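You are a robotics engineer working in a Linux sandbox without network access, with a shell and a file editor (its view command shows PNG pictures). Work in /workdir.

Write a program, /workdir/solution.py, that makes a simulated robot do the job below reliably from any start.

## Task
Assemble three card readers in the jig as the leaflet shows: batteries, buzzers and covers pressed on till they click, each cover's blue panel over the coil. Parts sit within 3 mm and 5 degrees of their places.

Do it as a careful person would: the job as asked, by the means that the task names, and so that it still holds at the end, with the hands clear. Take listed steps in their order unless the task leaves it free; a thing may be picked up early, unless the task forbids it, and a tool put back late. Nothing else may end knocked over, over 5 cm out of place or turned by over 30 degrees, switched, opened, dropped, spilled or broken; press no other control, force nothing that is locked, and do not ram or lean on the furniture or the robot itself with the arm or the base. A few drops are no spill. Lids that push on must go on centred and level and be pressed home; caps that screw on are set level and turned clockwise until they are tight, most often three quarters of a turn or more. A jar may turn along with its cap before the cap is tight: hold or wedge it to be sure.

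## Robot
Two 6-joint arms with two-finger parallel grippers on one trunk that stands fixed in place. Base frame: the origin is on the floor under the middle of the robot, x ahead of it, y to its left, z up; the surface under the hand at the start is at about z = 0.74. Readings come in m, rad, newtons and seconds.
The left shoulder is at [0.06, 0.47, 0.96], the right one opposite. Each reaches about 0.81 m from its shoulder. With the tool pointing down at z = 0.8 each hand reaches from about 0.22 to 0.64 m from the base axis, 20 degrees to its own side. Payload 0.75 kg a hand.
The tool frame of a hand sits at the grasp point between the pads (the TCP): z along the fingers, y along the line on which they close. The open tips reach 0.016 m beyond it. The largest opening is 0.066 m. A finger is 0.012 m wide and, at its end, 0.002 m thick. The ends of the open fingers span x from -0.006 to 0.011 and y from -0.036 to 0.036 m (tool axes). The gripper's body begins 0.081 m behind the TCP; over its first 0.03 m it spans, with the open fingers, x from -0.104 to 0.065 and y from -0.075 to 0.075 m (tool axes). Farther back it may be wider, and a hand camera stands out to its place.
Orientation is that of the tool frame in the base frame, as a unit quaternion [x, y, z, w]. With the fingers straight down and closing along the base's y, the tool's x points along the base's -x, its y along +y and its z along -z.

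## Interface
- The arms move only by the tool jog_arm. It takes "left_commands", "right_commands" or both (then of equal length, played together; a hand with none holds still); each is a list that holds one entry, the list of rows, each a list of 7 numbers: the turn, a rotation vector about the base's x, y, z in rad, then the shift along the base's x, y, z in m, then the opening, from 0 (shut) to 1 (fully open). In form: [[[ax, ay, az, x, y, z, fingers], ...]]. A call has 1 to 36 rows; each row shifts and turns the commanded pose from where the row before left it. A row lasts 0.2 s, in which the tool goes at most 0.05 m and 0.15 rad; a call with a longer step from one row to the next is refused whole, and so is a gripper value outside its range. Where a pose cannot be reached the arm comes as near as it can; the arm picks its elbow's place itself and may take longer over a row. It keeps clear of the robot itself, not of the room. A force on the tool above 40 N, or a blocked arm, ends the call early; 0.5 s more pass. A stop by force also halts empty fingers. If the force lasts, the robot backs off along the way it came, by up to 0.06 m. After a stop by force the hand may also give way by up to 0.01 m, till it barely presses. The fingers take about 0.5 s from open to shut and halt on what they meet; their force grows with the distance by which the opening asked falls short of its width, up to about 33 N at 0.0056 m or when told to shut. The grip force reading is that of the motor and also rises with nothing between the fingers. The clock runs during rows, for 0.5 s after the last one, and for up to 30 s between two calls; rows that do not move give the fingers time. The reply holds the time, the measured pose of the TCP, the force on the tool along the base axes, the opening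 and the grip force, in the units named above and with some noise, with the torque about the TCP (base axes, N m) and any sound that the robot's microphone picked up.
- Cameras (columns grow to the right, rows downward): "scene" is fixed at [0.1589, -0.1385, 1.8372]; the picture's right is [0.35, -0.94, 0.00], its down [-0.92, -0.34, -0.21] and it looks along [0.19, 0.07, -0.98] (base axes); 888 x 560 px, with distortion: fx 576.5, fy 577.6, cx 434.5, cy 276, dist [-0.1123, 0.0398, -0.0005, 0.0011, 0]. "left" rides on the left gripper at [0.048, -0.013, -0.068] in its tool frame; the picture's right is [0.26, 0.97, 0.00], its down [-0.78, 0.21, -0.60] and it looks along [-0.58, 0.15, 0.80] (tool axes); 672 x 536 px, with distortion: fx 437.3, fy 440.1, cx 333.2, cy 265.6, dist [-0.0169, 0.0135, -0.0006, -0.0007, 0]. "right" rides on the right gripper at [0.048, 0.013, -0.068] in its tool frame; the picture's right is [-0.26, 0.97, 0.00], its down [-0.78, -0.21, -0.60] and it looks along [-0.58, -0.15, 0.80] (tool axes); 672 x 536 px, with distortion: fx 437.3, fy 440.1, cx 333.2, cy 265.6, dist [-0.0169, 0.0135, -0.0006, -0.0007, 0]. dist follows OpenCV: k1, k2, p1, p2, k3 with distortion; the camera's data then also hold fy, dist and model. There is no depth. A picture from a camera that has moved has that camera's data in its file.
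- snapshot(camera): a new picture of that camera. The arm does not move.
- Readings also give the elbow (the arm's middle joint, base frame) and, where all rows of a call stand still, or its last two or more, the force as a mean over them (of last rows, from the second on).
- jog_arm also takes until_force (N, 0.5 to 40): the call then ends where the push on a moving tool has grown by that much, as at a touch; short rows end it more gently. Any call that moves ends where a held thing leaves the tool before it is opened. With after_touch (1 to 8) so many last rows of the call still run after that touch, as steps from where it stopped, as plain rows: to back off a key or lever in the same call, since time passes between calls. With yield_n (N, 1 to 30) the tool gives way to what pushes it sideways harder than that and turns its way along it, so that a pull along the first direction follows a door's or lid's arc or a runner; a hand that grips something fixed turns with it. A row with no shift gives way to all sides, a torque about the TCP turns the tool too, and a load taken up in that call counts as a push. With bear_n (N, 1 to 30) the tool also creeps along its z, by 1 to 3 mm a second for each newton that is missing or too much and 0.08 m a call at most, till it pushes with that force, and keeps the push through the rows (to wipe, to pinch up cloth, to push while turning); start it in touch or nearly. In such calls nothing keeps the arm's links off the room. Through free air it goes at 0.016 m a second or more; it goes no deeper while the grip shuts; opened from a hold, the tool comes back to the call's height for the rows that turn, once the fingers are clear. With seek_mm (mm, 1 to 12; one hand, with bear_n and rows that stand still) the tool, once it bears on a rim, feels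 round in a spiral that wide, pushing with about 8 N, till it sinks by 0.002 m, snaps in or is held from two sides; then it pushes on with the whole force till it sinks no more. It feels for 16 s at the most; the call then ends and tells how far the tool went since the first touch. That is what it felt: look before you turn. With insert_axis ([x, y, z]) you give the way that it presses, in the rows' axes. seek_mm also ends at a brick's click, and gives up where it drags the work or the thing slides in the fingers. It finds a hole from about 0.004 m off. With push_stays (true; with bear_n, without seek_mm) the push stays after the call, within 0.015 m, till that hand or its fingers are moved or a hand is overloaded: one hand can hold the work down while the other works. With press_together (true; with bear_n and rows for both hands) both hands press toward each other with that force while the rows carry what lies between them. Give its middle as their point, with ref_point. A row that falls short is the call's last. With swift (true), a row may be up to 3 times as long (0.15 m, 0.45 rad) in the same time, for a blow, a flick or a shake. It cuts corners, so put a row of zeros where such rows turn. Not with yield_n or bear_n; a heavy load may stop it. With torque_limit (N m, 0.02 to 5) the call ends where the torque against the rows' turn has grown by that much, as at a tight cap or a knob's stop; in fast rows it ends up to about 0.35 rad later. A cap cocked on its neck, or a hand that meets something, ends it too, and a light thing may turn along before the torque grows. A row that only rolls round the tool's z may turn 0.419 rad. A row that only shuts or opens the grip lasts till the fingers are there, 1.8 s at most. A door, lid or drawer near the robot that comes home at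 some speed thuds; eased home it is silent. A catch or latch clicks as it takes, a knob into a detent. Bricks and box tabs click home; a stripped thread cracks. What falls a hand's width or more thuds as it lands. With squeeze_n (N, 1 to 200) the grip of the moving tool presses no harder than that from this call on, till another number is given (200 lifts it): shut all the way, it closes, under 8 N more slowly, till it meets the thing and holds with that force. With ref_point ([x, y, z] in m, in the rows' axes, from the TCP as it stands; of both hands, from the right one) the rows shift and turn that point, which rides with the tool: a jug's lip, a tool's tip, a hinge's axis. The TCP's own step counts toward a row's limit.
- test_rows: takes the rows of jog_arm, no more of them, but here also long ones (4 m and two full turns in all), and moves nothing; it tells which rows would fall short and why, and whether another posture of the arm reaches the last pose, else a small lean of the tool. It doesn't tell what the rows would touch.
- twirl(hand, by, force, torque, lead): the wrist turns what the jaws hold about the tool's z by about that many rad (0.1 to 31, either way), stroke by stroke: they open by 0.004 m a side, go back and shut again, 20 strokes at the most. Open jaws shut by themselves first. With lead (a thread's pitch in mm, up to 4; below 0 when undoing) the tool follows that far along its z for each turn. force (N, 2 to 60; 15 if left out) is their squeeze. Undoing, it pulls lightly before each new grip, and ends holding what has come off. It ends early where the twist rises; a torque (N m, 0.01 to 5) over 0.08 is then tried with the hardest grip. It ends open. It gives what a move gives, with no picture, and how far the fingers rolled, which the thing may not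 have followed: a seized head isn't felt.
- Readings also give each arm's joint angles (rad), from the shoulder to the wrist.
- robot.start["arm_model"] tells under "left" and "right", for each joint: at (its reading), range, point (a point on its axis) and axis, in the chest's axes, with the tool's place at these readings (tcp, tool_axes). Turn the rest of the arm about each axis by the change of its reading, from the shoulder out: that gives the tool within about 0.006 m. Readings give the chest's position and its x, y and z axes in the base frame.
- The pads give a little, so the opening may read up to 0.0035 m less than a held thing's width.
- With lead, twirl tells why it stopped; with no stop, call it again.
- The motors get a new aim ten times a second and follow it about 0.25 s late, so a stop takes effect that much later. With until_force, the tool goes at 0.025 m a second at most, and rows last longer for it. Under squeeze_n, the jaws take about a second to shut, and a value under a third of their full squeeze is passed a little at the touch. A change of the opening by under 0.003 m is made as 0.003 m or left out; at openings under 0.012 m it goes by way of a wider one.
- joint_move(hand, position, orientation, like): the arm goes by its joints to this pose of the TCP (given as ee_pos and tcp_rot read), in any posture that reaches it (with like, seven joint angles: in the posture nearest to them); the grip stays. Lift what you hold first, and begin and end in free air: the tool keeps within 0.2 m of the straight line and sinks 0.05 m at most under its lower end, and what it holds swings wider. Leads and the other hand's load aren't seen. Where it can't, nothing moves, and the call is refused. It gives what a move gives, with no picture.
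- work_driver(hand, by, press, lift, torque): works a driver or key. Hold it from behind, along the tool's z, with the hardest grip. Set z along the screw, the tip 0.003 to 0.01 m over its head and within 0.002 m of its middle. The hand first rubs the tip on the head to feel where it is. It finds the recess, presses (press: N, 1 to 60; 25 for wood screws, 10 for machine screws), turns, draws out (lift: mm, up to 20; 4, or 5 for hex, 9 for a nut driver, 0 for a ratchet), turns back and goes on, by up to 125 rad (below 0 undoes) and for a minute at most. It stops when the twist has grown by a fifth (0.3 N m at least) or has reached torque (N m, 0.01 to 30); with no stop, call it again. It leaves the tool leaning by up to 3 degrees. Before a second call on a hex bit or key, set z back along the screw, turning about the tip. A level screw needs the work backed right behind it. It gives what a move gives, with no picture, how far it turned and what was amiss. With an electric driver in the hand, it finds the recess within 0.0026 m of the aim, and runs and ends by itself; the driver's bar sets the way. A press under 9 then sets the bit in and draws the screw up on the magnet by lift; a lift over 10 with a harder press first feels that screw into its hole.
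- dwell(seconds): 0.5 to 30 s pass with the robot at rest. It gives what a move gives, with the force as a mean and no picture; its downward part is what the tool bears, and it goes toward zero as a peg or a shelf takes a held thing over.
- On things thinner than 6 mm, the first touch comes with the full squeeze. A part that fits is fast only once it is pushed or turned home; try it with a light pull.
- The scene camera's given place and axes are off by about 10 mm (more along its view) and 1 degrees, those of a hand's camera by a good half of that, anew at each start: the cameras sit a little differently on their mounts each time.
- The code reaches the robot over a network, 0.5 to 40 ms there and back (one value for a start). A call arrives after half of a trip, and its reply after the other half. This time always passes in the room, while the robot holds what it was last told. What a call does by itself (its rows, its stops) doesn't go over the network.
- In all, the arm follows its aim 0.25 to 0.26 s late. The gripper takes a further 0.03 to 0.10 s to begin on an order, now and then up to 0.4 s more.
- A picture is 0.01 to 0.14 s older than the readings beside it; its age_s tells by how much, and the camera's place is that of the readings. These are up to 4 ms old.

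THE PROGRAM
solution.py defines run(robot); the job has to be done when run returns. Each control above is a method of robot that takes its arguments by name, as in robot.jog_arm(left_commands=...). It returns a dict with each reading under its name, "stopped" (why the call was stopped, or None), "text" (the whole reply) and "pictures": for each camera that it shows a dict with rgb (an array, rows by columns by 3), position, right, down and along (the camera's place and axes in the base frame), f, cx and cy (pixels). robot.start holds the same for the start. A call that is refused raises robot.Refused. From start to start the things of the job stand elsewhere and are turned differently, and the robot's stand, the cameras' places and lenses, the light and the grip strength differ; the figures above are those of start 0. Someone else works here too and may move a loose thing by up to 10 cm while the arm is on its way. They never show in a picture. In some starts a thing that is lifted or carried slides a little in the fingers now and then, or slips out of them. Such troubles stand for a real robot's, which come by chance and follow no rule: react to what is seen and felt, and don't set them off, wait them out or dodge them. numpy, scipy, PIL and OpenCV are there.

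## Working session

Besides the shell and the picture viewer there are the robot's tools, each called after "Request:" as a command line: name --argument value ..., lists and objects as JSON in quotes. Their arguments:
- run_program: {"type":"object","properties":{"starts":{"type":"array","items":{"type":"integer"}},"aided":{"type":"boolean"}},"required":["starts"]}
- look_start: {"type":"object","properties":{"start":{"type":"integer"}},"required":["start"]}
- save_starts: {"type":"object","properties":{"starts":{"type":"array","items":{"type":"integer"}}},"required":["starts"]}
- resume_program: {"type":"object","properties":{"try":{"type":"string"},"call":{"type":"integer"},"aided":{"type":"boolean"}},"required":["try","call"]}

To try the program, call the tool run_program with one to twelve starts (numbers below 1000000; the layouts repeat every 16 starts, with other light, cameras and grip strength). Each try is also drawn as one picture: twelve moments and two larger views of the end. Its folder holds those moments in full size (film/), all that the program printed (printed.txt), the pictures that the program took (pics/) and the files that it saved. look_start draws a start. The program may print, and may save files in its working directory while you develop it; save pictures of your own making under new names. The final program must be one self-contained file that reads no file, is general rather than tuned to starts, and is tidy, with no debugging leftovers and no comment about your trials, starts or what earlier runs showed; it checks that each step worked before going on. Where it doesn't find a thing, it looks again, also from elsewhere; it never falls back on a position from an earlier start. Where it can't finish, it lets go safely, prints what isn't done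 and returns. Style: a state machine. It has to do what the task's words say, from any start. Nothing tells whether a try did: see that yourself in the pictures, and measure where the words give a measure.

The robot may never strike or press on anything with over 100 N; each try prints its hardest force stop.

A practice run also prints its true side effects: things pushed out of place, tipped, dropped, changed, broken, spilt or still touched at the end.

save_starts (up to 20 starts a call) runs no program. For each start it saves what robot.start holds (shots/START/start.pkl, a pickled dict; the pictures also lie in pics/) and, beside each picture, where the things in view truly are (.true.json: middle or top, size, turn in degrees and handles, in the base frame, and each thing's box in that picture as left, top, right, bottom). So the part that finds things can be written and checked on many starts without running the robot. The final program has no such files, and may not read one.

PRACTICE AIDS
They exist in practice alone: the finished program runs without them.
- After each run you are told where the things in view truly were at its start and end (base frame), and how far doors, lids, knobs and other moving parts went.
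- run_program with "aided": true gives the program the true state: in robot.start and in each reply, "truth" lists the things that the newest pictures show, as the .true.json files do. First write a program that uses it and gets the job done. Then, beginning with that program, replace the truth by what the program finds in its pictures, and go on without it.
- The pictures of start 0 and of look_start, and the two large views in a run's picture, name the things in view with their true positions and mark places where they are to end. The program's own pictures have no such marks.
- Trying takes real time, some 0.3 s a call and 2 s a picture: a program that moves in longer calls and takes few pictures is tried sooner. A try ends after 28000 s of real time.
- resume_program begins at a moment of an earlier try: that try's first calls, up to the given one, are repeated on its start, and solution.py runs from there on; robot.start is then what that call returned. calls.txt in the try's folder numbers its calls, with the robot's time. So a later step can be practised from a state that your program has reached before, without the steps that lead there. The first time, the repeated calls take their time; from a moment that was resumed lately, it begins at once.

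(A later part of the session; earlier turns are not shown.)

```bash
cd /workdir && ls && wc -l src/*.py && cp -r src src_028
```

```text
build.py
dev
pf
pics
pl
runs
shots
solution.py
src
src_021
src_022
src_024
src_026
start0
v
   107 src/a_geo.py
   131 src/b_shape.py
    99 src/c_parts.py
   124 src/d_view.py
    60 src/e_kin.py
   153 src/f_find.py
   219 src/g_fit.py
   279 src/h_arm.py
   409 src/i_world.py
   505 src/j_plan.py
   488 src/k_job.py
  2574 total
```

```bash
cd /workdir && cat src/k_job.py
```

```text
# ----------------------------------------------------------------- the job

CLICKING = ('battery', 'buzzer', 'cover')
SEAT_PLACES = {'board': (0, 22, 12.2), 'battery': (-12.5, -30.1, 8.9), 'buzzer': (12.5, -32.05, 8.9),
               'cover': (0, 0, 8.9)}
RIMS = {'chassis': 6 * MM, 'board': 5.8 * MM, 'battery': 5 * MM, 'buzzer': 5.2 * MM, 'cover': 9.1 * MM}
PRESS_FORCES = {'chassis': (6,), 'board': (6,), 'battery': (4, 7, 10, 13, 16, 2, 8, 12, 16),
                'buzzer': (4, 7, 10, 13, 16, 2, 8, 12, 16), 'cover': (7, 12, 16, 20, 24)}
MOST_PRESSES, MOST_SEARCHES, MOST_TROUBLES = 3, 5, 25


class Seat:
    """The place of one part: a nest of the jig, or a place in that nest's chassis."""

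    def __init__(self, world, kind, nest, chassis=None):
        self.world, self.kind, self.nest, self.chassis = world, kind, nest, chassis
        place = SEAT_PLACES[kind] if chassis else ((nest - 1) * NEST_PITCH, 0, PAD_TOP)
        self.place, self.part, self.done = frame(np.array(place) * MM), None, False
        self.presses, self.misses = 0, 0

    def __str__(self):
        return f'the {self.kind} of reader {self.nest + 1}'

    @property
    def base(self):
        return self.chassis.part if self.chassis else self.world.jig

    @property
    def pose(self):
        return self.base.pose @ self.place

    def like(self, pose):
        """Of the poses at which a part sits here, the one nearest to this pose."""
        yaw = yaw_of(inv(self.pose) @ pose)
        return self.pose @ frame(rotation=rot_z(yaw - wrap(yaw, 2 * np.pi / SYMMETRY[self.kind])))

    def offset(self, pose):
        """How far a part at this pose is from its place: sideways, in height, in tilt and in turn."""
        six = six_of(inv(self.like(pose)) @ pose)
        return norm(six[:2]), six[2], norm(six[3:5]), abs(six[5]) * (self.kind != 'buzzer')

    def takes(self, pose):
        """Whether a part at this pose needs no more than a push."""
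        side, _, tilt, turn = self.offset(pose)
        return side < 2.5 * MM and turn < 4.5 * DEG and tilt < 45 * DEG


class Job:
    """The state machine. Each state is a method that returns the next one."""

    def __init__(self, robot):
        self.robot, self.world = robot, World(robot)
        self.planner = Planner(self.world)
        nests = [Seat(self.world, 'chassis', nest) for nest in range(READERS)]
        self.seats = nests + [Seat(self.world, kind, nest.nest, nest) for kind in ORDER[1:] for nest in nests]
        self.move, self.searches, self.troubles = None, 0, 0

    def run(self):
        """Whatever goes wrong in a state leads to a recovery and, if that does not help, to a safe end."""
        state = self.take_bearings
        while state:
            try:
                state = state()
            except Exception as trouble:
                print(f'{state.__name__}: {trouble}')
                self.troubles += 1
                if state == self.abandon:
                    state = self.report
                else:
                    state = self.recover if self.troubles < MOST_TROUBLES + 3 else self.abandon

    # Getting about

    def go(self, arm, goal):
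        if not arm.in_step:
            arm.sync()
        arm.parked, arm.miss = False, np.zeros(3)
        arm.follow(self.planner.route(arm, goal), rest=2)

    def park(self, arm):
        if not arm.parked:
            self.go(arm, frame([0.28, 0.47 * arm.side, 0.97], hand_down()))
            arm.parked = True

    def travel(self, arm, goal):
        for other in self.world.arms:
            if other is not arm:
                self.park(other)
        self.go(arm, goal)

    def rise(self, arm, height=HOVER):
        arm.line(shifted(arm.pose, height * UP), rest=2)

    def look_out(self, arms, weights):
        arm, pose = self.planner.lookout(arms, weights)
        arm.grip = 1.0
        self.travel(arm, pose)
        return self.world.look(arm)

    def look_round(self):
        self.look_out(self.world.arms, self.world.unseen).review().discover()

    def look_closely(self, arm, part):
        arm.grip = 1.0
        tool = self.planner.press_tool(arm, part)[0]
        poses = [shifted(tool, (1 - share) * HOVER * UP) @ frame(share * np.array([0.008, 0, -HOVER - 0.005]))
                 for share in (1, 0.5, 0)]
        self.travel(arm, next((pose for pose in poses if arm.reaches(pose)), poses[-1]))
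        return self.world.look(arm)

    def look_holding(self, place):
        """Checks the held part and the things round a place."""
        arm = self.move.arm
        if arm.width < self.move.grasp.width / 2:
            raise Trouble(f'the {arm.held.kind} left the fingers')
        for _ in range(2):
            sight = self.world.look(arm)
            if sight.check_hold():
                return sight.review(place[:3, 3], 0.08)
        raise Trouble(f'the {arm.held.kind} has turned in the fingers')

    def check_bearings(self, seen):
        if not seen & {self.world.jig, self.move.seat.base}:
            self.world.oriented = False
            raise Trouble(f'the place for {self.move.seat} does not show')

    def let_go(self, pose, spread, parent=None):
        arm = self.move.arm
        arm.open(self.planner.release_opening(arm, self.move.grasp.width))
        for _ in range(2):
            if arm.squeeze > 1.5:
                arm.open(arm.width + 5 * MM)
        arm.held.put(pose, spread, parent)
        arm.held = None
        self.rise(arm)

    def touch(self, arm, part):
        """Sets the shut fingertips on top of a part. Returns the point of the tool that touches."""
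        tool, point = self.planner.press_tool(arm, part)
        if tool is None:
            raise Trouble(f'no room to press on the {part.kind}')
        arm.grip = 0.0
        self.travel(arm, shifted(tool, 20 * MM * UP))
        arm.open(0)
        arm.line_up(tool, point, MM, 5 * MM)
        arm.lower(shifted(tool, -5 * MM * UP), point, 2 * MM, 5 * MM)
        return point

    # States

    def take_bearings(self):
        """A part can be mistaken for its neighbour, so each arm finds the jig before it looks at any."""
        world = self.world
        world.start_anew()
        for arm in world.arms[::-1]:
            for _ in range(5):
                sight = self.look_out([arm], norm(world.cells - world.jig.pose[:2, 3]) < 0.16)
                if sight.find_jig():
                    break
            else:
                raise Trouble(f'the {arm.name} hand does not find the jig')
            sight.review().discover()
        world.oriented = True
        return self.survey

    def survey(self):
        """Looks over the bench till all parts are found."""
        for number in range(12):
            if number < 4 or self.world.missing():
                self.look_round()
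        return self.choose

    def find_leaflet(self):
        """The lines printed on the leaflet look like its edges, so its ends are found from the bare bench."""
        world = self.world
        for end in (1, -1, 1, -1):
            shifts = world.leaflet_shifts()
            if np.ptp(shifts) > 0.045:
                world.wonder(carry(world.behind_jig(shifts.mean()), [0.23 * end, -0.03, 0]), 0.04)
                self.look_round()
        world.leaflet.put(world.behind_jig(world.leaflet_shifts().mean()), spread_of((12, 14, 0.5), (0.7, 0.2, 3)))
        return self.choose

    def choose(self):
        """Decides what is to be done next for the first kind of part that is not yet in all of its seats."""
        world, waiting = self.world, [seat for seat in self.seats if not seat.done]
        if not waiting or self.troubles >= MOST_TROUBLES:
            return self.finish
        if not world.oriented:
            return self.take_bearings
        if world.leaflet.doubt > LEAFLET_FOUND:
            return self.find_leaflet
        world.tidy()
        kind = waiting[0].kind
        parts = world.loose(kind)
        for part in parts:
            if part.fallen:
                self.move, part.fallen = Move(0, self.planner.arm_for(part), part), False
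                return self.visit if self.move.arm else self.choose
        if not world.missing():
            self.searches = 0
        elif self.searches < MOST_SEARCHES or not parts:
            return self.search
        astray = [part for part in parts if part.pose[2, 3] > TABLE_Z + FOAM_HEIGHT + 4 * MM or not part.level]
        self.move = self.planner.next_move(astray or parts, [seat for seat in waiting if seat.kind == kind])
        if self.move is None:
            self.look_round()
            raise Trouble(f'no way to bring a {kind} to its place')
        if self.move.grasp is None:
            return self.drag
        return self.preview if self.move.seat and kind in LARGE else self.approach

    def search(self):
        """Looks for a missing part from a new place."""
        self.searches += 1
        self.troubles += self.searches > MOST_SEARCHES
        if self.searches % 4 == 3:
            self.world.widen_search()
        self.look_round()
        return self.choose

    def visit(self):
        """Takes a close look at a part that fell. One that lies in an open seat is inspected there."""
        arm, place = self.move.arm, self.move.part.middle
        self.troubles += 0.25
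        sight = self.look_closely(arm, self.move.part)
        part = self.move.part = sight.reconsider(self.move.part)
        sight.discover(place, 0.13)
        if part is None or norm(part.middle - place) > 0.04:
            return self.choose
        part.fallen = False
        for seat in self.seats:
            if seat.kind == part.kind and not seat.done and seat.takes(part.pose):
                self.move.seat, seat.part, seat.presses, arm.clicked = seat, part, 0, False
                part.put(part.pose, spread_of(1, 2), seat.base)
                return self.inspect
        return self.choose

    def drag(self):
        """Drags a part that cannot be gripped where it lies."""
        arm, part, expected = self.move.arm, self.move.part, self.move.part.middle
        self.troubles += 1
        if part not in self.look_closely(arm, part).review(expected, 0.1).seen:
            return self.choose
        point = self.touch(arm, part)
        start, shift = arm.pose, (self.move.spot[:3, 3] - part.pose[:3, 3]) * [1, 1, 0]
        for share in np.linspace(0, 1, 6):
            arm.lean(arm.solve(shifted(start, share * shift)), point, -3 * UP)
        self.world.forget(part)
        self.rise(arm)
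        arm.open(WIDEST)
        self.world.look(arm).discover(expected, 0.15)
        return self.choose

    def preview(self):
        """A large part in the hand hides its seat, so the empty hand looks there first."""
        arm, part, grasp, seat = self.move.arm, self.move.part, self.move.grasp, self.move.seat
        tool = self.planner.seat_tool(arm, seat, grasp.held, grasp.width, [part])
        if tool is None:
            raise Trouble(f'something is in the way of {seat}')
        arm.grip = 1.0
        self.travel(arm, shifted(tool, HOVER * UP))
        self.check_bearings(self.world.look(arm).review(seat.pose[:3, 3], 0.08).seen)
        return self.approach if part in self.world.things else self.choose

    def approach(self):
        """Comes over the part and makes sure that it is still there."""
        arm, part, grasp = self.move.arm, self.move.part, self.move.grasp
        arm.grip = min(1.0, (grasp.width + 12 * MM) / WIDEST)
        self.travel(arm, shifted(self.move.tool, HOVER * UP))
        expected = part.middle
        sight = self.world.look(arm).review(expected, 0.1)
        if part not in sight.seen and part in self.world.things:
            self.world.forget(part)
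        sight.discover(expected, 0.13)
        if part not in sight.seen:
            self.troubles += 0.5
            return self.choose
        opening = self.planner.grip_opening(self.move.tool, grasp.width, part, TIGHT)
        if opening is None or not arm.reaches(self.move.tool, 0.05):
            self.troubles += 0.25
            return self.choose
        arm.open(opening)
        return self.grip

    def grip(self):
        """Grips and lifts the part, and measures how it sits in the fingers."""
        arm, part, grasp = self.move.arm, self.move.part, self.move.grasp
        tips = carry(self.move.tool, finger_points(grasp.width))[:, 2].min()
        top = min(part.shape.heights(part.pose).max() - tips, HOVER - 12 * MM)
        across = (part.pose @ self.move.turn @ grasp.held)[:3, 1]
        way = (UP - across[2] * across) / (1 - across[2] ** 2)
        part.failures += 1
        arm.line_up(shifted(self.move.tool, top * way), TIP, 2 * MM, 6 * MM)
        if not self.world.look(arm).measure(part, on_bench(part.pose, NUDGED)):
            raise Trouble(f'the {part.kind} is not under the hand')
        arm.line_up(shifted(self.move.tool, top * way), TIP, MM)
        if arm.lower(self.move.tool, TIP, 4 * MM, top / 2, way) > 2.5 * MM:
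            raise Trouble(f'the fingers do not get down beside the {part.kind}')
        if part.kind == 'board':
            # Closing in two steps keeps a board from riding up the finger that meets it first.
            arm.open(grasp.width + MM)
        arm.open(0)
        if not -4.5 * MM < arm.width - grasp.width < 2 * MM:
            raise Trouble(f'the fingers did not close on the {part.kind}')
        hold = frame((inv(arm.pose) @ part.pose)[:3, 3] * [1, 0, 1], inv(self.move.turn @ grasp.held)[:3, :3])
        part.put(arm.pose @ hold, between_fingers(hold, GRIPPED), arm)
        part.failures -= 1
        arm.held, arm.hold_picture = part, None
        self.rise(arm)
        self.look_holding(part.pose)
        return self.bring

    def bring(self):
        """Carries the part over its seat, or over its spot on the bench."""
        move = self.move
        arm, hold, width = move.arm, inv(move.part.value), move.grasp.width
        if move.seat:
            tool = self.planner.seat_tool(arm, move.seat, hold, width)
        else:
            tool = self.planner.best_tool(arm, move.part.kind, move.spot @ move.rest, hold,
                                          lambda tool: self.planner.opening(tool, width, [move.part]))
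        if tool is None or self.troubles >= MOST_TROUBLES:
            return self.put_aside
        move.lie = move.seat and inv(move.seat.pose) @ tool @ move.part.value
        self.travel(arm, shifted(tool, HOVER * UP))
        return self.insert if move.seat else self.set_down

    def put_aside(self):
        """Carries a part that cannot go where it should over some other spot on the bench."""
        move = self.move
        move.part.failures += 1
        self.troubles += 0.5
        move.seat, move.spot = None, self.planner.spot_for(move.arm, move.grasp.width, move.rest)
        if move.spot is None:
            move.rest = move.part.shape.resting(move.part.pose[:3, :3])
            move.spot = self.planner.spot_for(move.arm, move.grasp.width, move.rest)
        if move.spot is None:
            raise Trouble(f'no room for the {move.part.kind} on the bench')
        self.travel(move.arm, shifted(move.spot @ move.rest @ inv(move.part.value), HOVER * UP))
        return self.set_down

    def set_down(self):
        """Lays the part on the bench and finds it there again."""
        arm, part, spot = self.move.arm, self.move.part, self.move.spot @ self.move.rest
        self.look_holding(spot).discover(spot[:3, 3], 0.13)
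        tool = self.planner.best_tool(arm, part.kind, spot, inv(part.value),
                                      lambda tool: self.planner.opening(tool, self.move.grasp.width, [part]))
        if tool is None or self.planner.gap(carry(spot, hull_points(part.shape))) < 2 * MM:
            return self.put_aside
        point = part.value[:3, 3]
        arm.line_up(tool, point, 2 * MM, 5 * MM)
        if arm.lower(shifted(tool, -2 * MM * UP), point, 2 * MM) > 9 * MM:
            self.world.bare[norm(self.world.cells - spot[:2, 3]) < part.shape.radius] = False
            self.rise(arm)
            return self.put_aside
        lying = frame([*part.pose[:2, 3], TABLE_Z], rot_z(yaw_of(part.pose)))
        self.let_go(lying, spread_of((3, 3, 0.3), (0.2, 0.2, 4)))
        if tilt_of(spot) > 5 * DEG:
            self.world.forget(part)
        self.world.look(arm).review(lying[:3, 3], 0.1).discover_fallen(part.kind)
        return self.choose

    def insert(self):
        """Lowers the part into its seat and lets go. A small part is pressed home while it is still held."""
        arm, part, seat = self.move.arm, self.move.part, self.move.seat
        rim, lie, width, arm.clicked = RIMS[part.kind], self.move.lie, self.move.grasp.width, False

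        def goal(height):
            return shifted(seat.pose @ lie @ inv(part.value), height * UP)

        for _ in range(3):
            seen = set()
            for tolerance, lead in ((1.5 * MM, 6.5 * MM), (0.6 * MM, 4 * MM)):
                seen |= self.look_holding(seat.pose).seen
                if not arm.reaches(goal(0), 0.015) or not self.planner.fits_seat(goal(0), width, (), -MM):
                    self.troubles += 0.25
                    return self.bring
                arm.line_up(goal(rim), part.value[:3, 3], tolerance, lead)
            if part.kind not in LARGE:
                self.check_bearings(seen)
            if arm.lower(goal(-1.5 * MM), part.value[:3, 3], 2 * MM, rim + 1.5 * MM) < 4.6 * MM:
                if part.kind in ('battery', 'buzzer'):
                    arm.push_home(part.value[:3, 3], (7, 11, 14, 17))
                break
            self.look_holding(seat.pose)
            side, height, _, _ = seat.offset(part.pose)
            if side < 2.5 * MM and height - lie[2, 3] < 3.2 * MM:
                break
            seat.misses += 1
            if seat.misses % 3:
                self.rise(arm, 12 * MM)
        seat.part, seat.presses = part, 0
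        self.let_go(seat.like(part.pose), spread_of(1.5, 2.5), seat.base)
        self.world.belief.loosen(seat.base, spread_of((0.3, 0.3, 0.1), (0.1, 0.1, 0.3)) * (seat.chassis is not None))
        return self.inspect

    def inspect(self):
        """A seat is done once its part has clicked or, if it has no catch, shows level and all the way down."""
        arm, seat = self.move.arm, self.move.seat
        part = seat.part
        for attempt in range(3):
            sight = self.world.look(arm)
            sight.measure(seat.base)
            if sight.measure(part, spread_of(5, 10)) or arm.clicked:
                break
            self.go(arm, shifted(arm.pose @ frame([-0.015, 0.02 * (-1) ** attempt, 0]), 0.02 * UP))
        else:
            seat.part = None
            self.world.forget(part)
            raise Trouble(f'{seat} does not show in its place')
        sight.review(seat.pose[:3, 3], 0.08)
        (_, height, tilt, _), near = seat.offset(part.pose), seat.takes(part.pose)
        if arm.clicked if part.kind in CLICKING else near and height < 1.8 * MM and tilt < 4 * DEG:
            seat.done = True
            return self.choose
        if near and seat.presses < MOST_PRESSES:
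            return self.press
        seat.part = None
        part.put(part.pose, spread_of(1, 2))
        raise Trouble(f'{seat} does not sit in its place')

    def press(self):
        """Presses the part home with the shut fingertips."""
        arm, seat = self.move.arm, self.move.seat
        part, arm.clicked = seat.part, False
        seat.presses += 1
        point = self.touch(arm, part)
        if carry(inv(seat.pose) @ arm.pose, point)[2] < PRESS_POINTS[part.kind][2] * MM + 4.5 * MM:
            arm.push_home(point, PRESS_FORCES[part.kind])
        self.rise(arm)
        if arm.clicked:
            part.put(seat.like(part.pose), spread_of(0.5, 0.5), seat.base)
        else:
            self.world.belief.loosen(part, spread_of(1.5, 2.5))
        arm.open(WIDEST)
        return self.inspect

    def recover(self):
        """Gets the hand into free air, finds out what it holds and takes up the work from there."""
        for arm in self.world.arms:
            if not arm.parked:
                self.planner.setbacks.append((arm, arm.pose))
            if not arm.parked and arm.pose[2, 3] < TABLE_Z + 0.09:
                if not arm.held:
                    arm.open(max(arm.width + 4 * MM, arm.grip * WIDEST))
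                arm.in_step = False
                arm.jog([np.r_[0, 0, 0, 0.012 * UP]] * 4)
            if not arm.in_step:
                arm.sync()
        if self.move is None or self.move.arm is None:
            return self.choose
        arm, seat = self.move.arm, self.move.seat
        if arm.held and arm.width > self.move.grasp.width / 2:
            return self.put_aside
        if arm.held:
            self.world.forget(arm.held)
            arm.held = None
        arm.open(WIDEST)
        if seat and seat.part and not seat.done:
            return self.inspect
        self.world.look(arm).review().discover()
        return self.choose

    def abandon(self):
        """Sets down what a hand still holds, right where it is."""
        for arm in self.world.arms:
            if arm.held:
                arm.sync()
                arm.lower(shifted(arm.pose, (TABLE_Z - arm.held.pose[2, 3]) * UP), TIP, 6 * MM)
                self.let_go(arm.held.pose, STEADY)
        return self.finish()

    def finish(self):
        """Takes the hands clear of the work."""
        for arm in self.world.arms:
            self.park(arm)
        return self.report

    def report(self):
        missing = [str(seat) for seat in self.seats if not seat.done]
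        print('Not done: ' + ', '.join(missing) if missing else 'All three card readers are assembled.')


def run(robot):
    Job(robot).run()
```

```bash
cd /workdir && cat src/i_world.py
```

```text
# ------------------------------------------------------------------- world

READERS = 3
ORDER = ('chassis', 'board', 'battery', 'buzzer', 'cover')
AREA_LOW, AREA_HIGH = np.array([0.17, -0.76]), np.array([0.78, 0.76])
MAP_CELL = 5 * MM
FOAM_HEIGHT = 11 * MM
CLOSE = 0.19
PLAIN = 0.1
LEAFLET_FOUND = 20 * MM
SYMMETRY = {'jig': 1, 'chassis': 1, 'board': 1, 'battery': 2, 'buzzer': 24, 'cover': 1}
ANYWHERE = spread_of((1000, 1000, 1.5), (0.2, 0.2, 60))
LYING = spread_of((40, 40, 0.3), (0.2, 0.2, 30))
FALLEN = spread_of(20, 20)
NUDGED = spread_of((5, 5, 0.1), (0.1, 0.1, 6))
STEADY = spread_of(0.5, 0.5)
GRIPPED = spread_of((1, 0.4, 1), (1, 2, 1))
SLIPPED = spread_of((3, 0.4, 3), (1, 5, 1))


def between_fingers(hold, spread):
    """The covariance, in a held part's own frame, of a spread given at the fingertips in the tool's axes."""
    rates = adjoint(inv(hold) @ frame(TIP))
    return rates @ variance(spread) @ rates.T


def on_bench(pose, spread):
    """The covariance, in a lying part's own frame, of a spread given in level axes."""
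    rates = adjoint(frame(rotation=pose[:3, :3].T))
    return rates @ variance(spread) @ rates.T


def lookalikes(kind, fallen):
    """The poses in which a part may lie, in the frame of a guess at it."""
    turns = [(0, 0, 0)] + [(0, 0, 180)] * (kind in ('chassis', 'board'))
    if fallen and kind == 'battery':
        turns += [(0, 90, 0), (90, 0, 0), (90, 0, 60), (90, 0, 120)]
    if fallen and kind == 'buzzer':
        turns += [(0, 90, yaw) for yaw in range(0, 180, 30)]
    turns = Rotation.from_euler('xyz', turns, degrees=True).as_matrix()
    return [SHAPES[kind].resting(turn) if turn[2, 2] < 0.5 else frame(rotation=turn) for turn in turns]


class World:
    """What the robot knows: its arms, the things that it has seen, and where the bench is bare."""

    def __init__(self, robot):
        self.robot, self.belief = robot, Belief()
        self.arms = [Arm(robot, name, self.belief) for name in ('left', 'right')]
        self.cells = np.dstack(np.meshgrid(*(np.arange(a, b, MAP_CELL) for a, b in zip(AREA_LOW, AREA_HIGH))))
        self.jig = Thing(self.belief, 'jig', frame([*(AREA_LOW + AREA_HIGH) / 2, TABLE_Z]), ANYWHERE)
        self.leaflet = Thing(self.belief, 'leaflet', self.behind_jig(), ANYWHERE)
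        self.things, self.lost, self.dropped, self.oriented = [self.jig, self.leaflet], [], set(), False
        self.bare, self.unseen = np.zeros(self.cells.shape[:2], bool), np.zeros(self.cells.shape[:2])

    def start_anew(self):
        """Forgets what lies on the bench, and what was learnt of the jig's place and of the arms' errors."""
        for thing in [thing for thing in self.things if thing.loose]:
            self.forget(thing)
        for arm in self.arms:
            arm.forget_errors()
        self.jig.put(frame([*self.jig.pose[:2, 3], TABLE_Z], rot_z(-90 * DEG)), ANYWHERE)
        self.guess_leaflet()
        self.lost, self.bare[:], self.unseen[:] = [], False, np.abs(self.cells[..., 0] - 0.47) < 0.27

    def bench(self):
        """The corners of the area in which the parts lie."""
        middle = self.jig.pose[1, 3]
        return np.maximum(AREA_LOW, [0, middle - 0.57]), np.minimum(AREA_HIGH, [1, middle + 0.57])

    def within(self, low, high):
        return ((self.cells > low) & (self.cells < high)).all(-1)

    def clarity(self, eye, stride=1):
        """How likely a part on each cell of the map is to be found from here."""
        distances = np.hypot(norm(self.cells[::stride, ::stride] - eye[:2]), eye[2] - TABLE_Z)
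        return np.clip((0.56 - distances) / 0.2, 0, 0.9)

    def loose(self, kind):
        return [thing for thing in self.things if thing.kind == kind and thing.loose]

    def missing(self):
        return [kind for kind in ORDER if sum(thing.kind == kind for thing in self.things) < READERS]

    def places_lost(self, kind):
        """Where the parts of a kind that are missing were last."""
        return [place[:2] for lost, place in self.lost if lost == kind and kind in self.missing()]

    def behind_jig(self, shift=0.0):
        """The pose of the leaflet if it stands so far to the right of the jig's middle."""
        return levelled(self.jig.pose) @ frame([shift, 0.165, TABLE_Z - self.jig.pose[2, 3]])

    def guess_leaflet(self):
        self.leaflet.put(self.behind_jig(), spread_of((35, 14, 0.5), (0.7, 0.2, 3)))

    def leaflet_shifts(self):
        """How far to the right the leaflet may stand, given where the bench has shown bare."""
        x, y, _ = carry(inv(self.behind_jig()), np.insert(self.cells[self.bare], 2, TABLE_Z, axis=1)).T
        shifts = np.arange(-0.14, 0.141, 0.004)
        covered = (np.abs(x[np.abs(y + 0.025) < 0.015] - shifts[:, None]) < SHAPES['leaflet'].high[0]).sum(1)
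        return shifts[covered < covered.min() + 12]

    def wonder(self, place, radius):
        """Makes the bench round a place worth a look."""
        self.unseen[norm(self.cells - place[:2]) < radius] = 0.06 / radius ** 2

    def forget(self, thing):
        """Strikes off a thing that is not where it was. One that was being handled may lie anyhow."""
        if thing.parent or thing.failures:
            self.dropped.add(thing.kind)
        self.wonder(thing.middle, 0.12)
        self.bare[norm(self.cells - thing.middle[:2]) < 0.12] = False
        self.lost.append((thing.kind, thing.middle))
        self.things.remove(thing)
        self.belief.forget(thing)

    def widen_search(self):
        """Takes the parts that are still missing to have fallen, and makes their last places worth another look."""
        self.dropped.update(self.missing())
        for _, place in self.lost:
            self.wonder(place, 0.12)

    def double_of(self, kind, middle, but=None):
        return any(thing is not but and thing.kind == kind and norm(thing.middle - middle) < 0.85 * thing.shape.high[2]
                   for thing in self.things)

    def tidy(self):
        """Strikes off the things that were found twice, and the notes on lost ones that have turned up."""
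        for thing in self.things[::-1]:
            if thing.loose and self.double_of(thing.kind, thing.middle, thing):
                self.things.remove(thing)
                self.belief.forget(thing)
        self.lost = [(kind, place) for kind, place in self.lost if kind in self.missing()]

    def overlaps(self, kind, pose):
        """Whether a part at this pose would take up much of the room of a thing that is known."""
        shape = SHAPES[kind]
        for thing in self.things:
            if isinstance(thing.parent, Arm) or thing is self.leaflet:
                continue
            between = inv(thing.pose) @ pose
            for a, b, way in ((shape, thing.shape, between), (thing.shape, shape, inv(between))):
                points = carry(way, a.middle + (a.high - a.low) * np.c_[rect(-0.3, 0.3, -0.3, 0.3), np.zeros(4)])
                inside = (points > b.low - [0, 0, 0.02]) & (points < b.high + [0, 0, 0.005])
                if inside.all(1).any():
                    return True
        return False

    def look(self, arm):
        if arm.still < 2:
            arm.jog([], rest=2 - arm.still)
        return Sight(self, arm, self.robot.snapshot(camera=arm.name)['pictures'][arm.name])


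class Sight:
    """One picture of a hand's camera, and what it adds to the belief."""

    def __init__(self, world, arm, picture):
        self.world, self.belief, self.arm, self.view = world, world.belief, arm, View(picture)
        self.features = colour_features(self.view.rgb)
        arm.bench_colour = bench_colour(self.features, arm.bench_colour)
        self.view.chances = colour_chances(self.features, arm.bench_colour)
        self.fingers = fingers_shape(arm.width + (1.5 * MM if arm.held else 0))
        if not arm.calibrated and arm.width > 0.06:
            fit = fit_fingers(self.view, self.fingers, inv(arm.camera.value))
            if fit.quality > 0.6:
                self.belief.fuse([(arm.camera, -adjoint(arm.camera.value))], fit.information, fit.pull,
                                 spread_of(0.25, 0.25))
                arm.calibrated = True
        self.view.pose = arm.camera.pose
        self.seen = set()

    def in_camera(self, pose):
        return inv(self.arm.camera.pose) @ pose

    def shows(self, thing):
        x, y, z = carry(inv(self.arm.camera.pose), thing.middle)
        reach = 1.3 * thing.shape.radius
        return z + reach > 0.02 and abs(x) < 0.8 * z + reach and abs(y) < 0.63 * z + reach

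    def scene(self, thing):
        """The fingers and the things that may hide this one or lie behind it."""
        eye = self.arm.camera.pose[:3, 3]

        def cone(other):
            distance = norm(other.middle - eye)
            return (other.middle - eye) / distance, np.arcsin(min(other.shape.radius / distance, 1))

        way, angle = cone(thing)
        scene = [(self.fingers, inv(self.arm.camera.value))]
        for other in self.world.things:
            other_way, other_angle = cone(other)
            if other is not thing and np.arccos(min(way @ other_way, 1)) < angle + other_angle:
                scene.append((other.shape, self.in_camera(other.pose)))
        return scene

    def rates(self, thing):
        pose = thing.pose
        return thing.links(pose) + [(member, -block) for member, block in self.arm.camera.links(pose)]

    def fit(self, thing, spread=STEADY):
        """Fits a thing's shape where it is believed to be, allowing for this much more than the belief's doubt."""
        prior = self.belief.doubt(self.rates(thing)) + variance(spread) + variance(STEADY)
        return fit_shape(self.view, thing.shape, self.scene(thing), self.in_camera(thing.pose), prior)

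    def accept(self, thing, fit):
        floor = SHAPE_ERROR * (15 if thing.kind == 'leaflet' else 1)
        self.belief.fuse(self.rates(thing), fit.information, fit.pull, floor)
        self.view.pose = self.arm.camera.pose
        self.seen.add(thing)

    def colours(self, thing, pose=None):
        return colour_check(self.view, thing.shape, self.scene(thing),
                            self.in_camera(thing.pose) if pose is None else pose)

    def measure(self, thing, spread=None, margin=0.03):
        """Sharpens the belief with a thing that shows where it should or, within `spread`, where it has got to."""
        fit = self.fit(thing)
        if spread is not None and fit and (fit.quality < 0.72 or fit.surprise > 9):
            wider = self.fit(thing, spread)
            if wider.merit > max(fit.merit + margin, 0.55):
                self.belief.loosen(thing, spread)
                fit = wider
        if fit is None or fit.merit < 0.44 or self.colours(thing, fit.pose)[1] < 0.25:
            return False
        self.accept(thing, fit)
        return True

    def check_hold(self):
        """Measures the held part anew, unless it looks as it did when it was last measured. False if that fails."""
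        arm, part = self.arm, self.arm.held
        light = np.log(cv2.GaussianBlur(self.view.rgb.sum(2, dtype=np.float32), (0, 0), 1.5) + 20)
        slopes, slipped = np.dstack(np.gradient(light)), between_fingers(part.value, SLIPPED)
        if arm.hold_picture:
            mask, before = arm.hold_picture
            if unit(before.ravel()) @ unit(slopes[mask].ravel()) > 0.6:
                return True
            self.belief.loosen(part, slipped)
        if not self.measure(part, slipped * (6 if arm.hold_picture else 1), margin=0.1):
            return self.colours(part)[1] > (0.8 if arm.hold_picture else 0.5)
        mask = fill_shape(np.zeros(light.shape, np.uint8), part.shape, self.in_camera(part.pose), self.view.pixels)
        mask = cv2.erode(mask, np.ones((9, 9), np.uint8)) * self.unhidden([]) > 0
        arm.hold_picture = mask, slopes[mask]
        return True

    def review(self, centre=None, radius=1.0):
        """Measures the things around a place, and forgets the loose ones that are plainly not there."""
        eye = self.arm.camera.pose[:3, 3]
        for thing in sorted(self.world.things, key=lambda t: (t.loose, -t.shape.radius / norm(t.middle - eye))):
            far = centre is not None and norm((thing.middle - centre)[:2]) > radius + min(thing.shape.radius, 0.06)
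            if far or thing in self.seen or isinstance(thing.parent, Arm) or not self.shows(thing):
                continue
            if thing is self.world.leaflet and thing.doubt > LEAFLET_FOUND:
                continue
            if thing.loose:
                self.belief.loosen(thing, on_bench(thing.pose, 0.04 * NUDGED))
            if self.colours(thing)[0] < (0.2 if thing.kind in ORDER else 0.03):
                continue
            if self.measure(thing, on_bench(thing.pose, NUDGED) if thing.loose else None):
                self.check_top(thing)
            elif thing.loose:
                share, agreement = self.colours(thing)
                if share > 0.6 and (agreement < 0.3 or norm(thing.middle - eye) < CLOSE):
                    self.world.forget(thing)
        return self

    def mottle(self, part, pose):
        """How much fine pattern shows on the top of a part at this pose; NaN if that face is not in plain view."""
        pose, reach = self.in_camera(pose), np.outer(part.shape.high[:2], np.linspace(-0.5, 0.5, 17))
        points = carry(pose, np.stack(np.meshgrid(*reach, part.shape.high[2]), -1).reshape(-1, 3))
        pixels, hidden = self.view.pixels(points), first_hits(self.scene(part), unit(points))[0] < norm(points) - MM
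        if hidden.any() or not self.view.inside(pixels).all() or unit(points.mean(0)) @ pose[:3, 2] > -0.3:
            return np.nan
        columns, rows = np.round(pixels).astype(int).T
        patch = self.features[rows, columns].reshape(17, 17, 3)
        return np.percentile(norm(patch - cv2.blur(patch, (9, 9))), 93)

    def check_top(self, part):
        """Only its print or its dot tells the top of a small part from its underside."""
        if part.loose and part.kind in SMALL and norm(part.middle - self.view.pose[:3, 3]) < CLOSE:
            over = part.pose @ part.shape.turned(rot_y(np.pi))
            if self.mottle(part, part.pose) < PLAIN or self.mottle(part, over) > 2 * PLAIN:
                part.fallen |= not part.tumbled
                part.put(over, spread_of(2, 3))

    def unhidden(self, things):
        """A mask of the picture without the fingers and these things."""
        mask = fill_shape(np.zeros(self.view.rgb.shape[:2], np.uint8), self.fingers, inv(self.arm.camera.value),
                          self.view.pixels)
        for thing in things:
            if self.shows(thing):
                fill_shape(mask, thing.shape, self.in_camera(thing.pose), self.view.pixels)
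        return 1 - cv2.dilate(mask, np.ones((7, 7), np.uint8)).astype(np.float32)

    def find_jig(self):
        """Finds the jig by its colours, however far off the belief is. False unless most of it shows."""
        jig, self.view.clear = self.world.jig, self.unhidden([])
        poses = candidates(self.view, 'jig', AREA_LOW, AREA_HIGH, frame([0, 0, TABLE_Z]), ('table',), 0.15)
        if not poses:
            return False
        plain = colour_check(self.view, jig.shape, self.scene(jig)[:1], self.in_camera(poses[0]))[0] > 0.6
        information = np.diag(spread_of((8, 8, 99), (99, 99, 4)) ** -2) * (1 if plain else 0.02)
        self.belief.fuse(self.rates(jig), information, information @ six_of(inv(jig.pose) @ poses[0]))
        self.world.guess_leaflet()
        self.view.pose = self.arm.camera.pose
        if plain and not self.measure(jig):
            raise Trouble('the jig is not where its colours show')
        return plain

    def discover(self, centre=None, radius=0.42):
        """Finds things that are not known yet around a place, and notes where the bench is bare."""
        world = self.world
        centre = self.view.pose[:3, 3] if centre is None else centre
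        for kind in sorted(world.dropped.intersection(SMALL)):
            self.discover_fallen(kind)
        self.view.clear = self.unhidden([self.arm.held] if self.arm.held else [])
        low, high = np.clip([centre[:2] - radius, centre[:2] + radius], *world.bench())
        for kind in ('cover', 'chassis', 'board', 'battery', 'buzzer'):
            rest = frame([0, 0, TABLE_Z + FOAM_HEIGHT * (kind == 'board')])
            grounds = ('black', 'table') if kind == 'board' else ('table',)
            for pose in candidates(self.view, kind, low, high, rest, grounds, 0.22):
                if not world.overlaps(kind, pose):
                    self.examine_lying(kind, pose)
        plan = Plan(self.view, AREA_LOW, AREA_HIGH, TABLE_Z, MAP_CELL)
        clear = world.clarity(self.view.pose[:3, 3]) * world.within(*world.bench())
        world.bare |= (plan.chance(['table']) > 0) & (clear > 0.3)
        shown = cv2.erode(plan.shown.astype(np.uint8), np.ones((7, 7), np.uint8))
        world.unseen *= 1 - clear * shown * world.within(low, high)
        for kind in sorted(world.dropped.difference(SMALL), reverse=True):
            self.discover_fallen(kind)
        return self

    def discover_fallen(self, kind):
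        """Finds a lost part that may lie askew, and on top of other things."""
        world, places = self.world, np.array(self.world.places_lost(kind))
        if len(places) == 0:
            return None
        low, high = np.clip([places.min(0) - 0.15, places.max(0) + 0.15], *world.bench())
        self.view.clear = self.unhidden([thing for thing in world.things
                                         if thing is self.arm.held or thing.kind == kind and kind in SMALL])
        rest = frame([0, 0, TABLE_Z + 0.018])
        poses = candidates(self.view, kind, low, high, rest, (), 0.2)[:6]
        if kind in UNDERSIDE_PAINT and kind in world.dropped:
            poses += candidates(self.view, kind, low, high, rest @ SHAPES[kind].resting(rot_y(np.pi)), (), 0.38)[:3]
        return next(filter(None, (self.examine_fallen(kind, pose) for pose in poses)), None)

    def reconsider(self, part):
        """Finds a fallen part anew from close by, where its sides look less alike. Returns the better guess, if any."""
        guess = self.fit(part, spread_of(4, 10))
        self.world.forget(part)
        found = self.review(part.middle, 0.1).discover_fallen(part.kind)
        if guess and (found is None or guess.merit > self.fit(found).merit):
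            if found:
                self.world.forget(found)
            found = self.examine(part.kind, self.view.pose @ guess.pose, FALLEN, variance(STEADY))
            if found:
                self.check_top(found)
        return found

    def examine_fallen(self, kind, pose):
        """Moves a guess along the line of sight till it rests on what lies there, and examines it."""
        shape, scene = SHAPES[kind], [(thing.shape, self.in_camera(thing.pose)) for thing in self.world.things]
        foot = np.stack(np.meshgrid(*np.outer(shape.high[:2], np.linspace(-0.8, 0.8, 12)), 0), -1).reshape(-1, 3)
        rays = unit(carry(self.in_camera(pose), foot))
        heights = carry(self.view.pose, rays * np.minimum(first_hits(scene, rays)[0], 9)[:, None])[:, 2]
        ray = carry(pose, shape.middle) - self.view.pose[:3, 3]
        ray /= min(ray[2], -0.01)
        ground = np.clip(np.percentile(heights, 85), TABLE_Z, TABLE_Z + 0.05)
        pose = shifted(pose, (ground - shape.heights(pose).min()) * ray)
        uneven = np.clip(np.ptp(np.maximum(heights, TABLE_Z)) / 0.01, 0.2 if kind in SMALL else 1, 1)
        along = np.r_[8 * MM * uneven * ray @ pose[:3, :3], 0, 0, 0]
        near = spread_of((4, 4, 4 * uneven), (11 * uneven, 11 * uneven, 11))
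        part = self.examine(kind, pose, FALLEN, variance(near) + np.outer(along, along), True)
        if part:
            part.fallen = True
            self.check_top(part)
        return part

    def examine_lying(self, kind, pose):
        if kind in SMALL and self.world.places_lost(kind):
            return self.examine_fallen(kind, pose)
        lying = LYING + spread_of((0, 0, 7 * (kind == 'board')), 0)
        sideways = 2 + 10 * norm(pose[:3, 3] - self.view.pose[:3, 3])
        return self.examine(kind, pose, lying, variance(np.minimum(lying, spread_of((sideways, sideways, 7), 6))))

    def examine(self, kind, pose, spread, near, fallen=False):
        """Keeps and returns a guess at a thing if the picture's edges bear it out within the covariance `near`."""
        trials, level = [], np.outer(*[[0, 0, 1, 1, 1, 0]] * 2)
        for turn in lookalikes(kind, fallen):
            thing, rates = Thing(self.belief, kind, pose @ turn, spread), adjoint(inv(turn))
            prior = rates @ near @ rates.T + self.belief.doubt(self.rates(thing)[1:]) * level + variance(STEADY)
            fit = fit_shape(self.view, thing.shape, self.scene(thing), self.in_camera(thing.pose), prior)
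            if fit and fit.merit > 0.6:
                share, agreement = self.colours(thing, fit.pose)
                middle = carry(self.view.pose @ fit.pose, thing.shape.middle)
                sunk = fallen and thing.shape.heights(self.view.pose @ fit.pose).min() < TABLE_Z - 6 * MM
                likely = share > 0.4 and agreement > (0.58 if fallen else 0.45)
                if likely and not sunk and not self.world.double_of(kind, middle):
                    trials.append((fit.merit - 15 * carry(turn, thing.shape.middle)[2], thing.value, fit))
            self.belief.forget(thing)
        if not trials:
            return None
        _, pose, fit = max(trials, key=lambda trial: trial[0])
        thing = Thing(self.belief, kind, pose, spread)
        self.accept(thing, fit)
        self.world.things.append(thing)
        return thing
```

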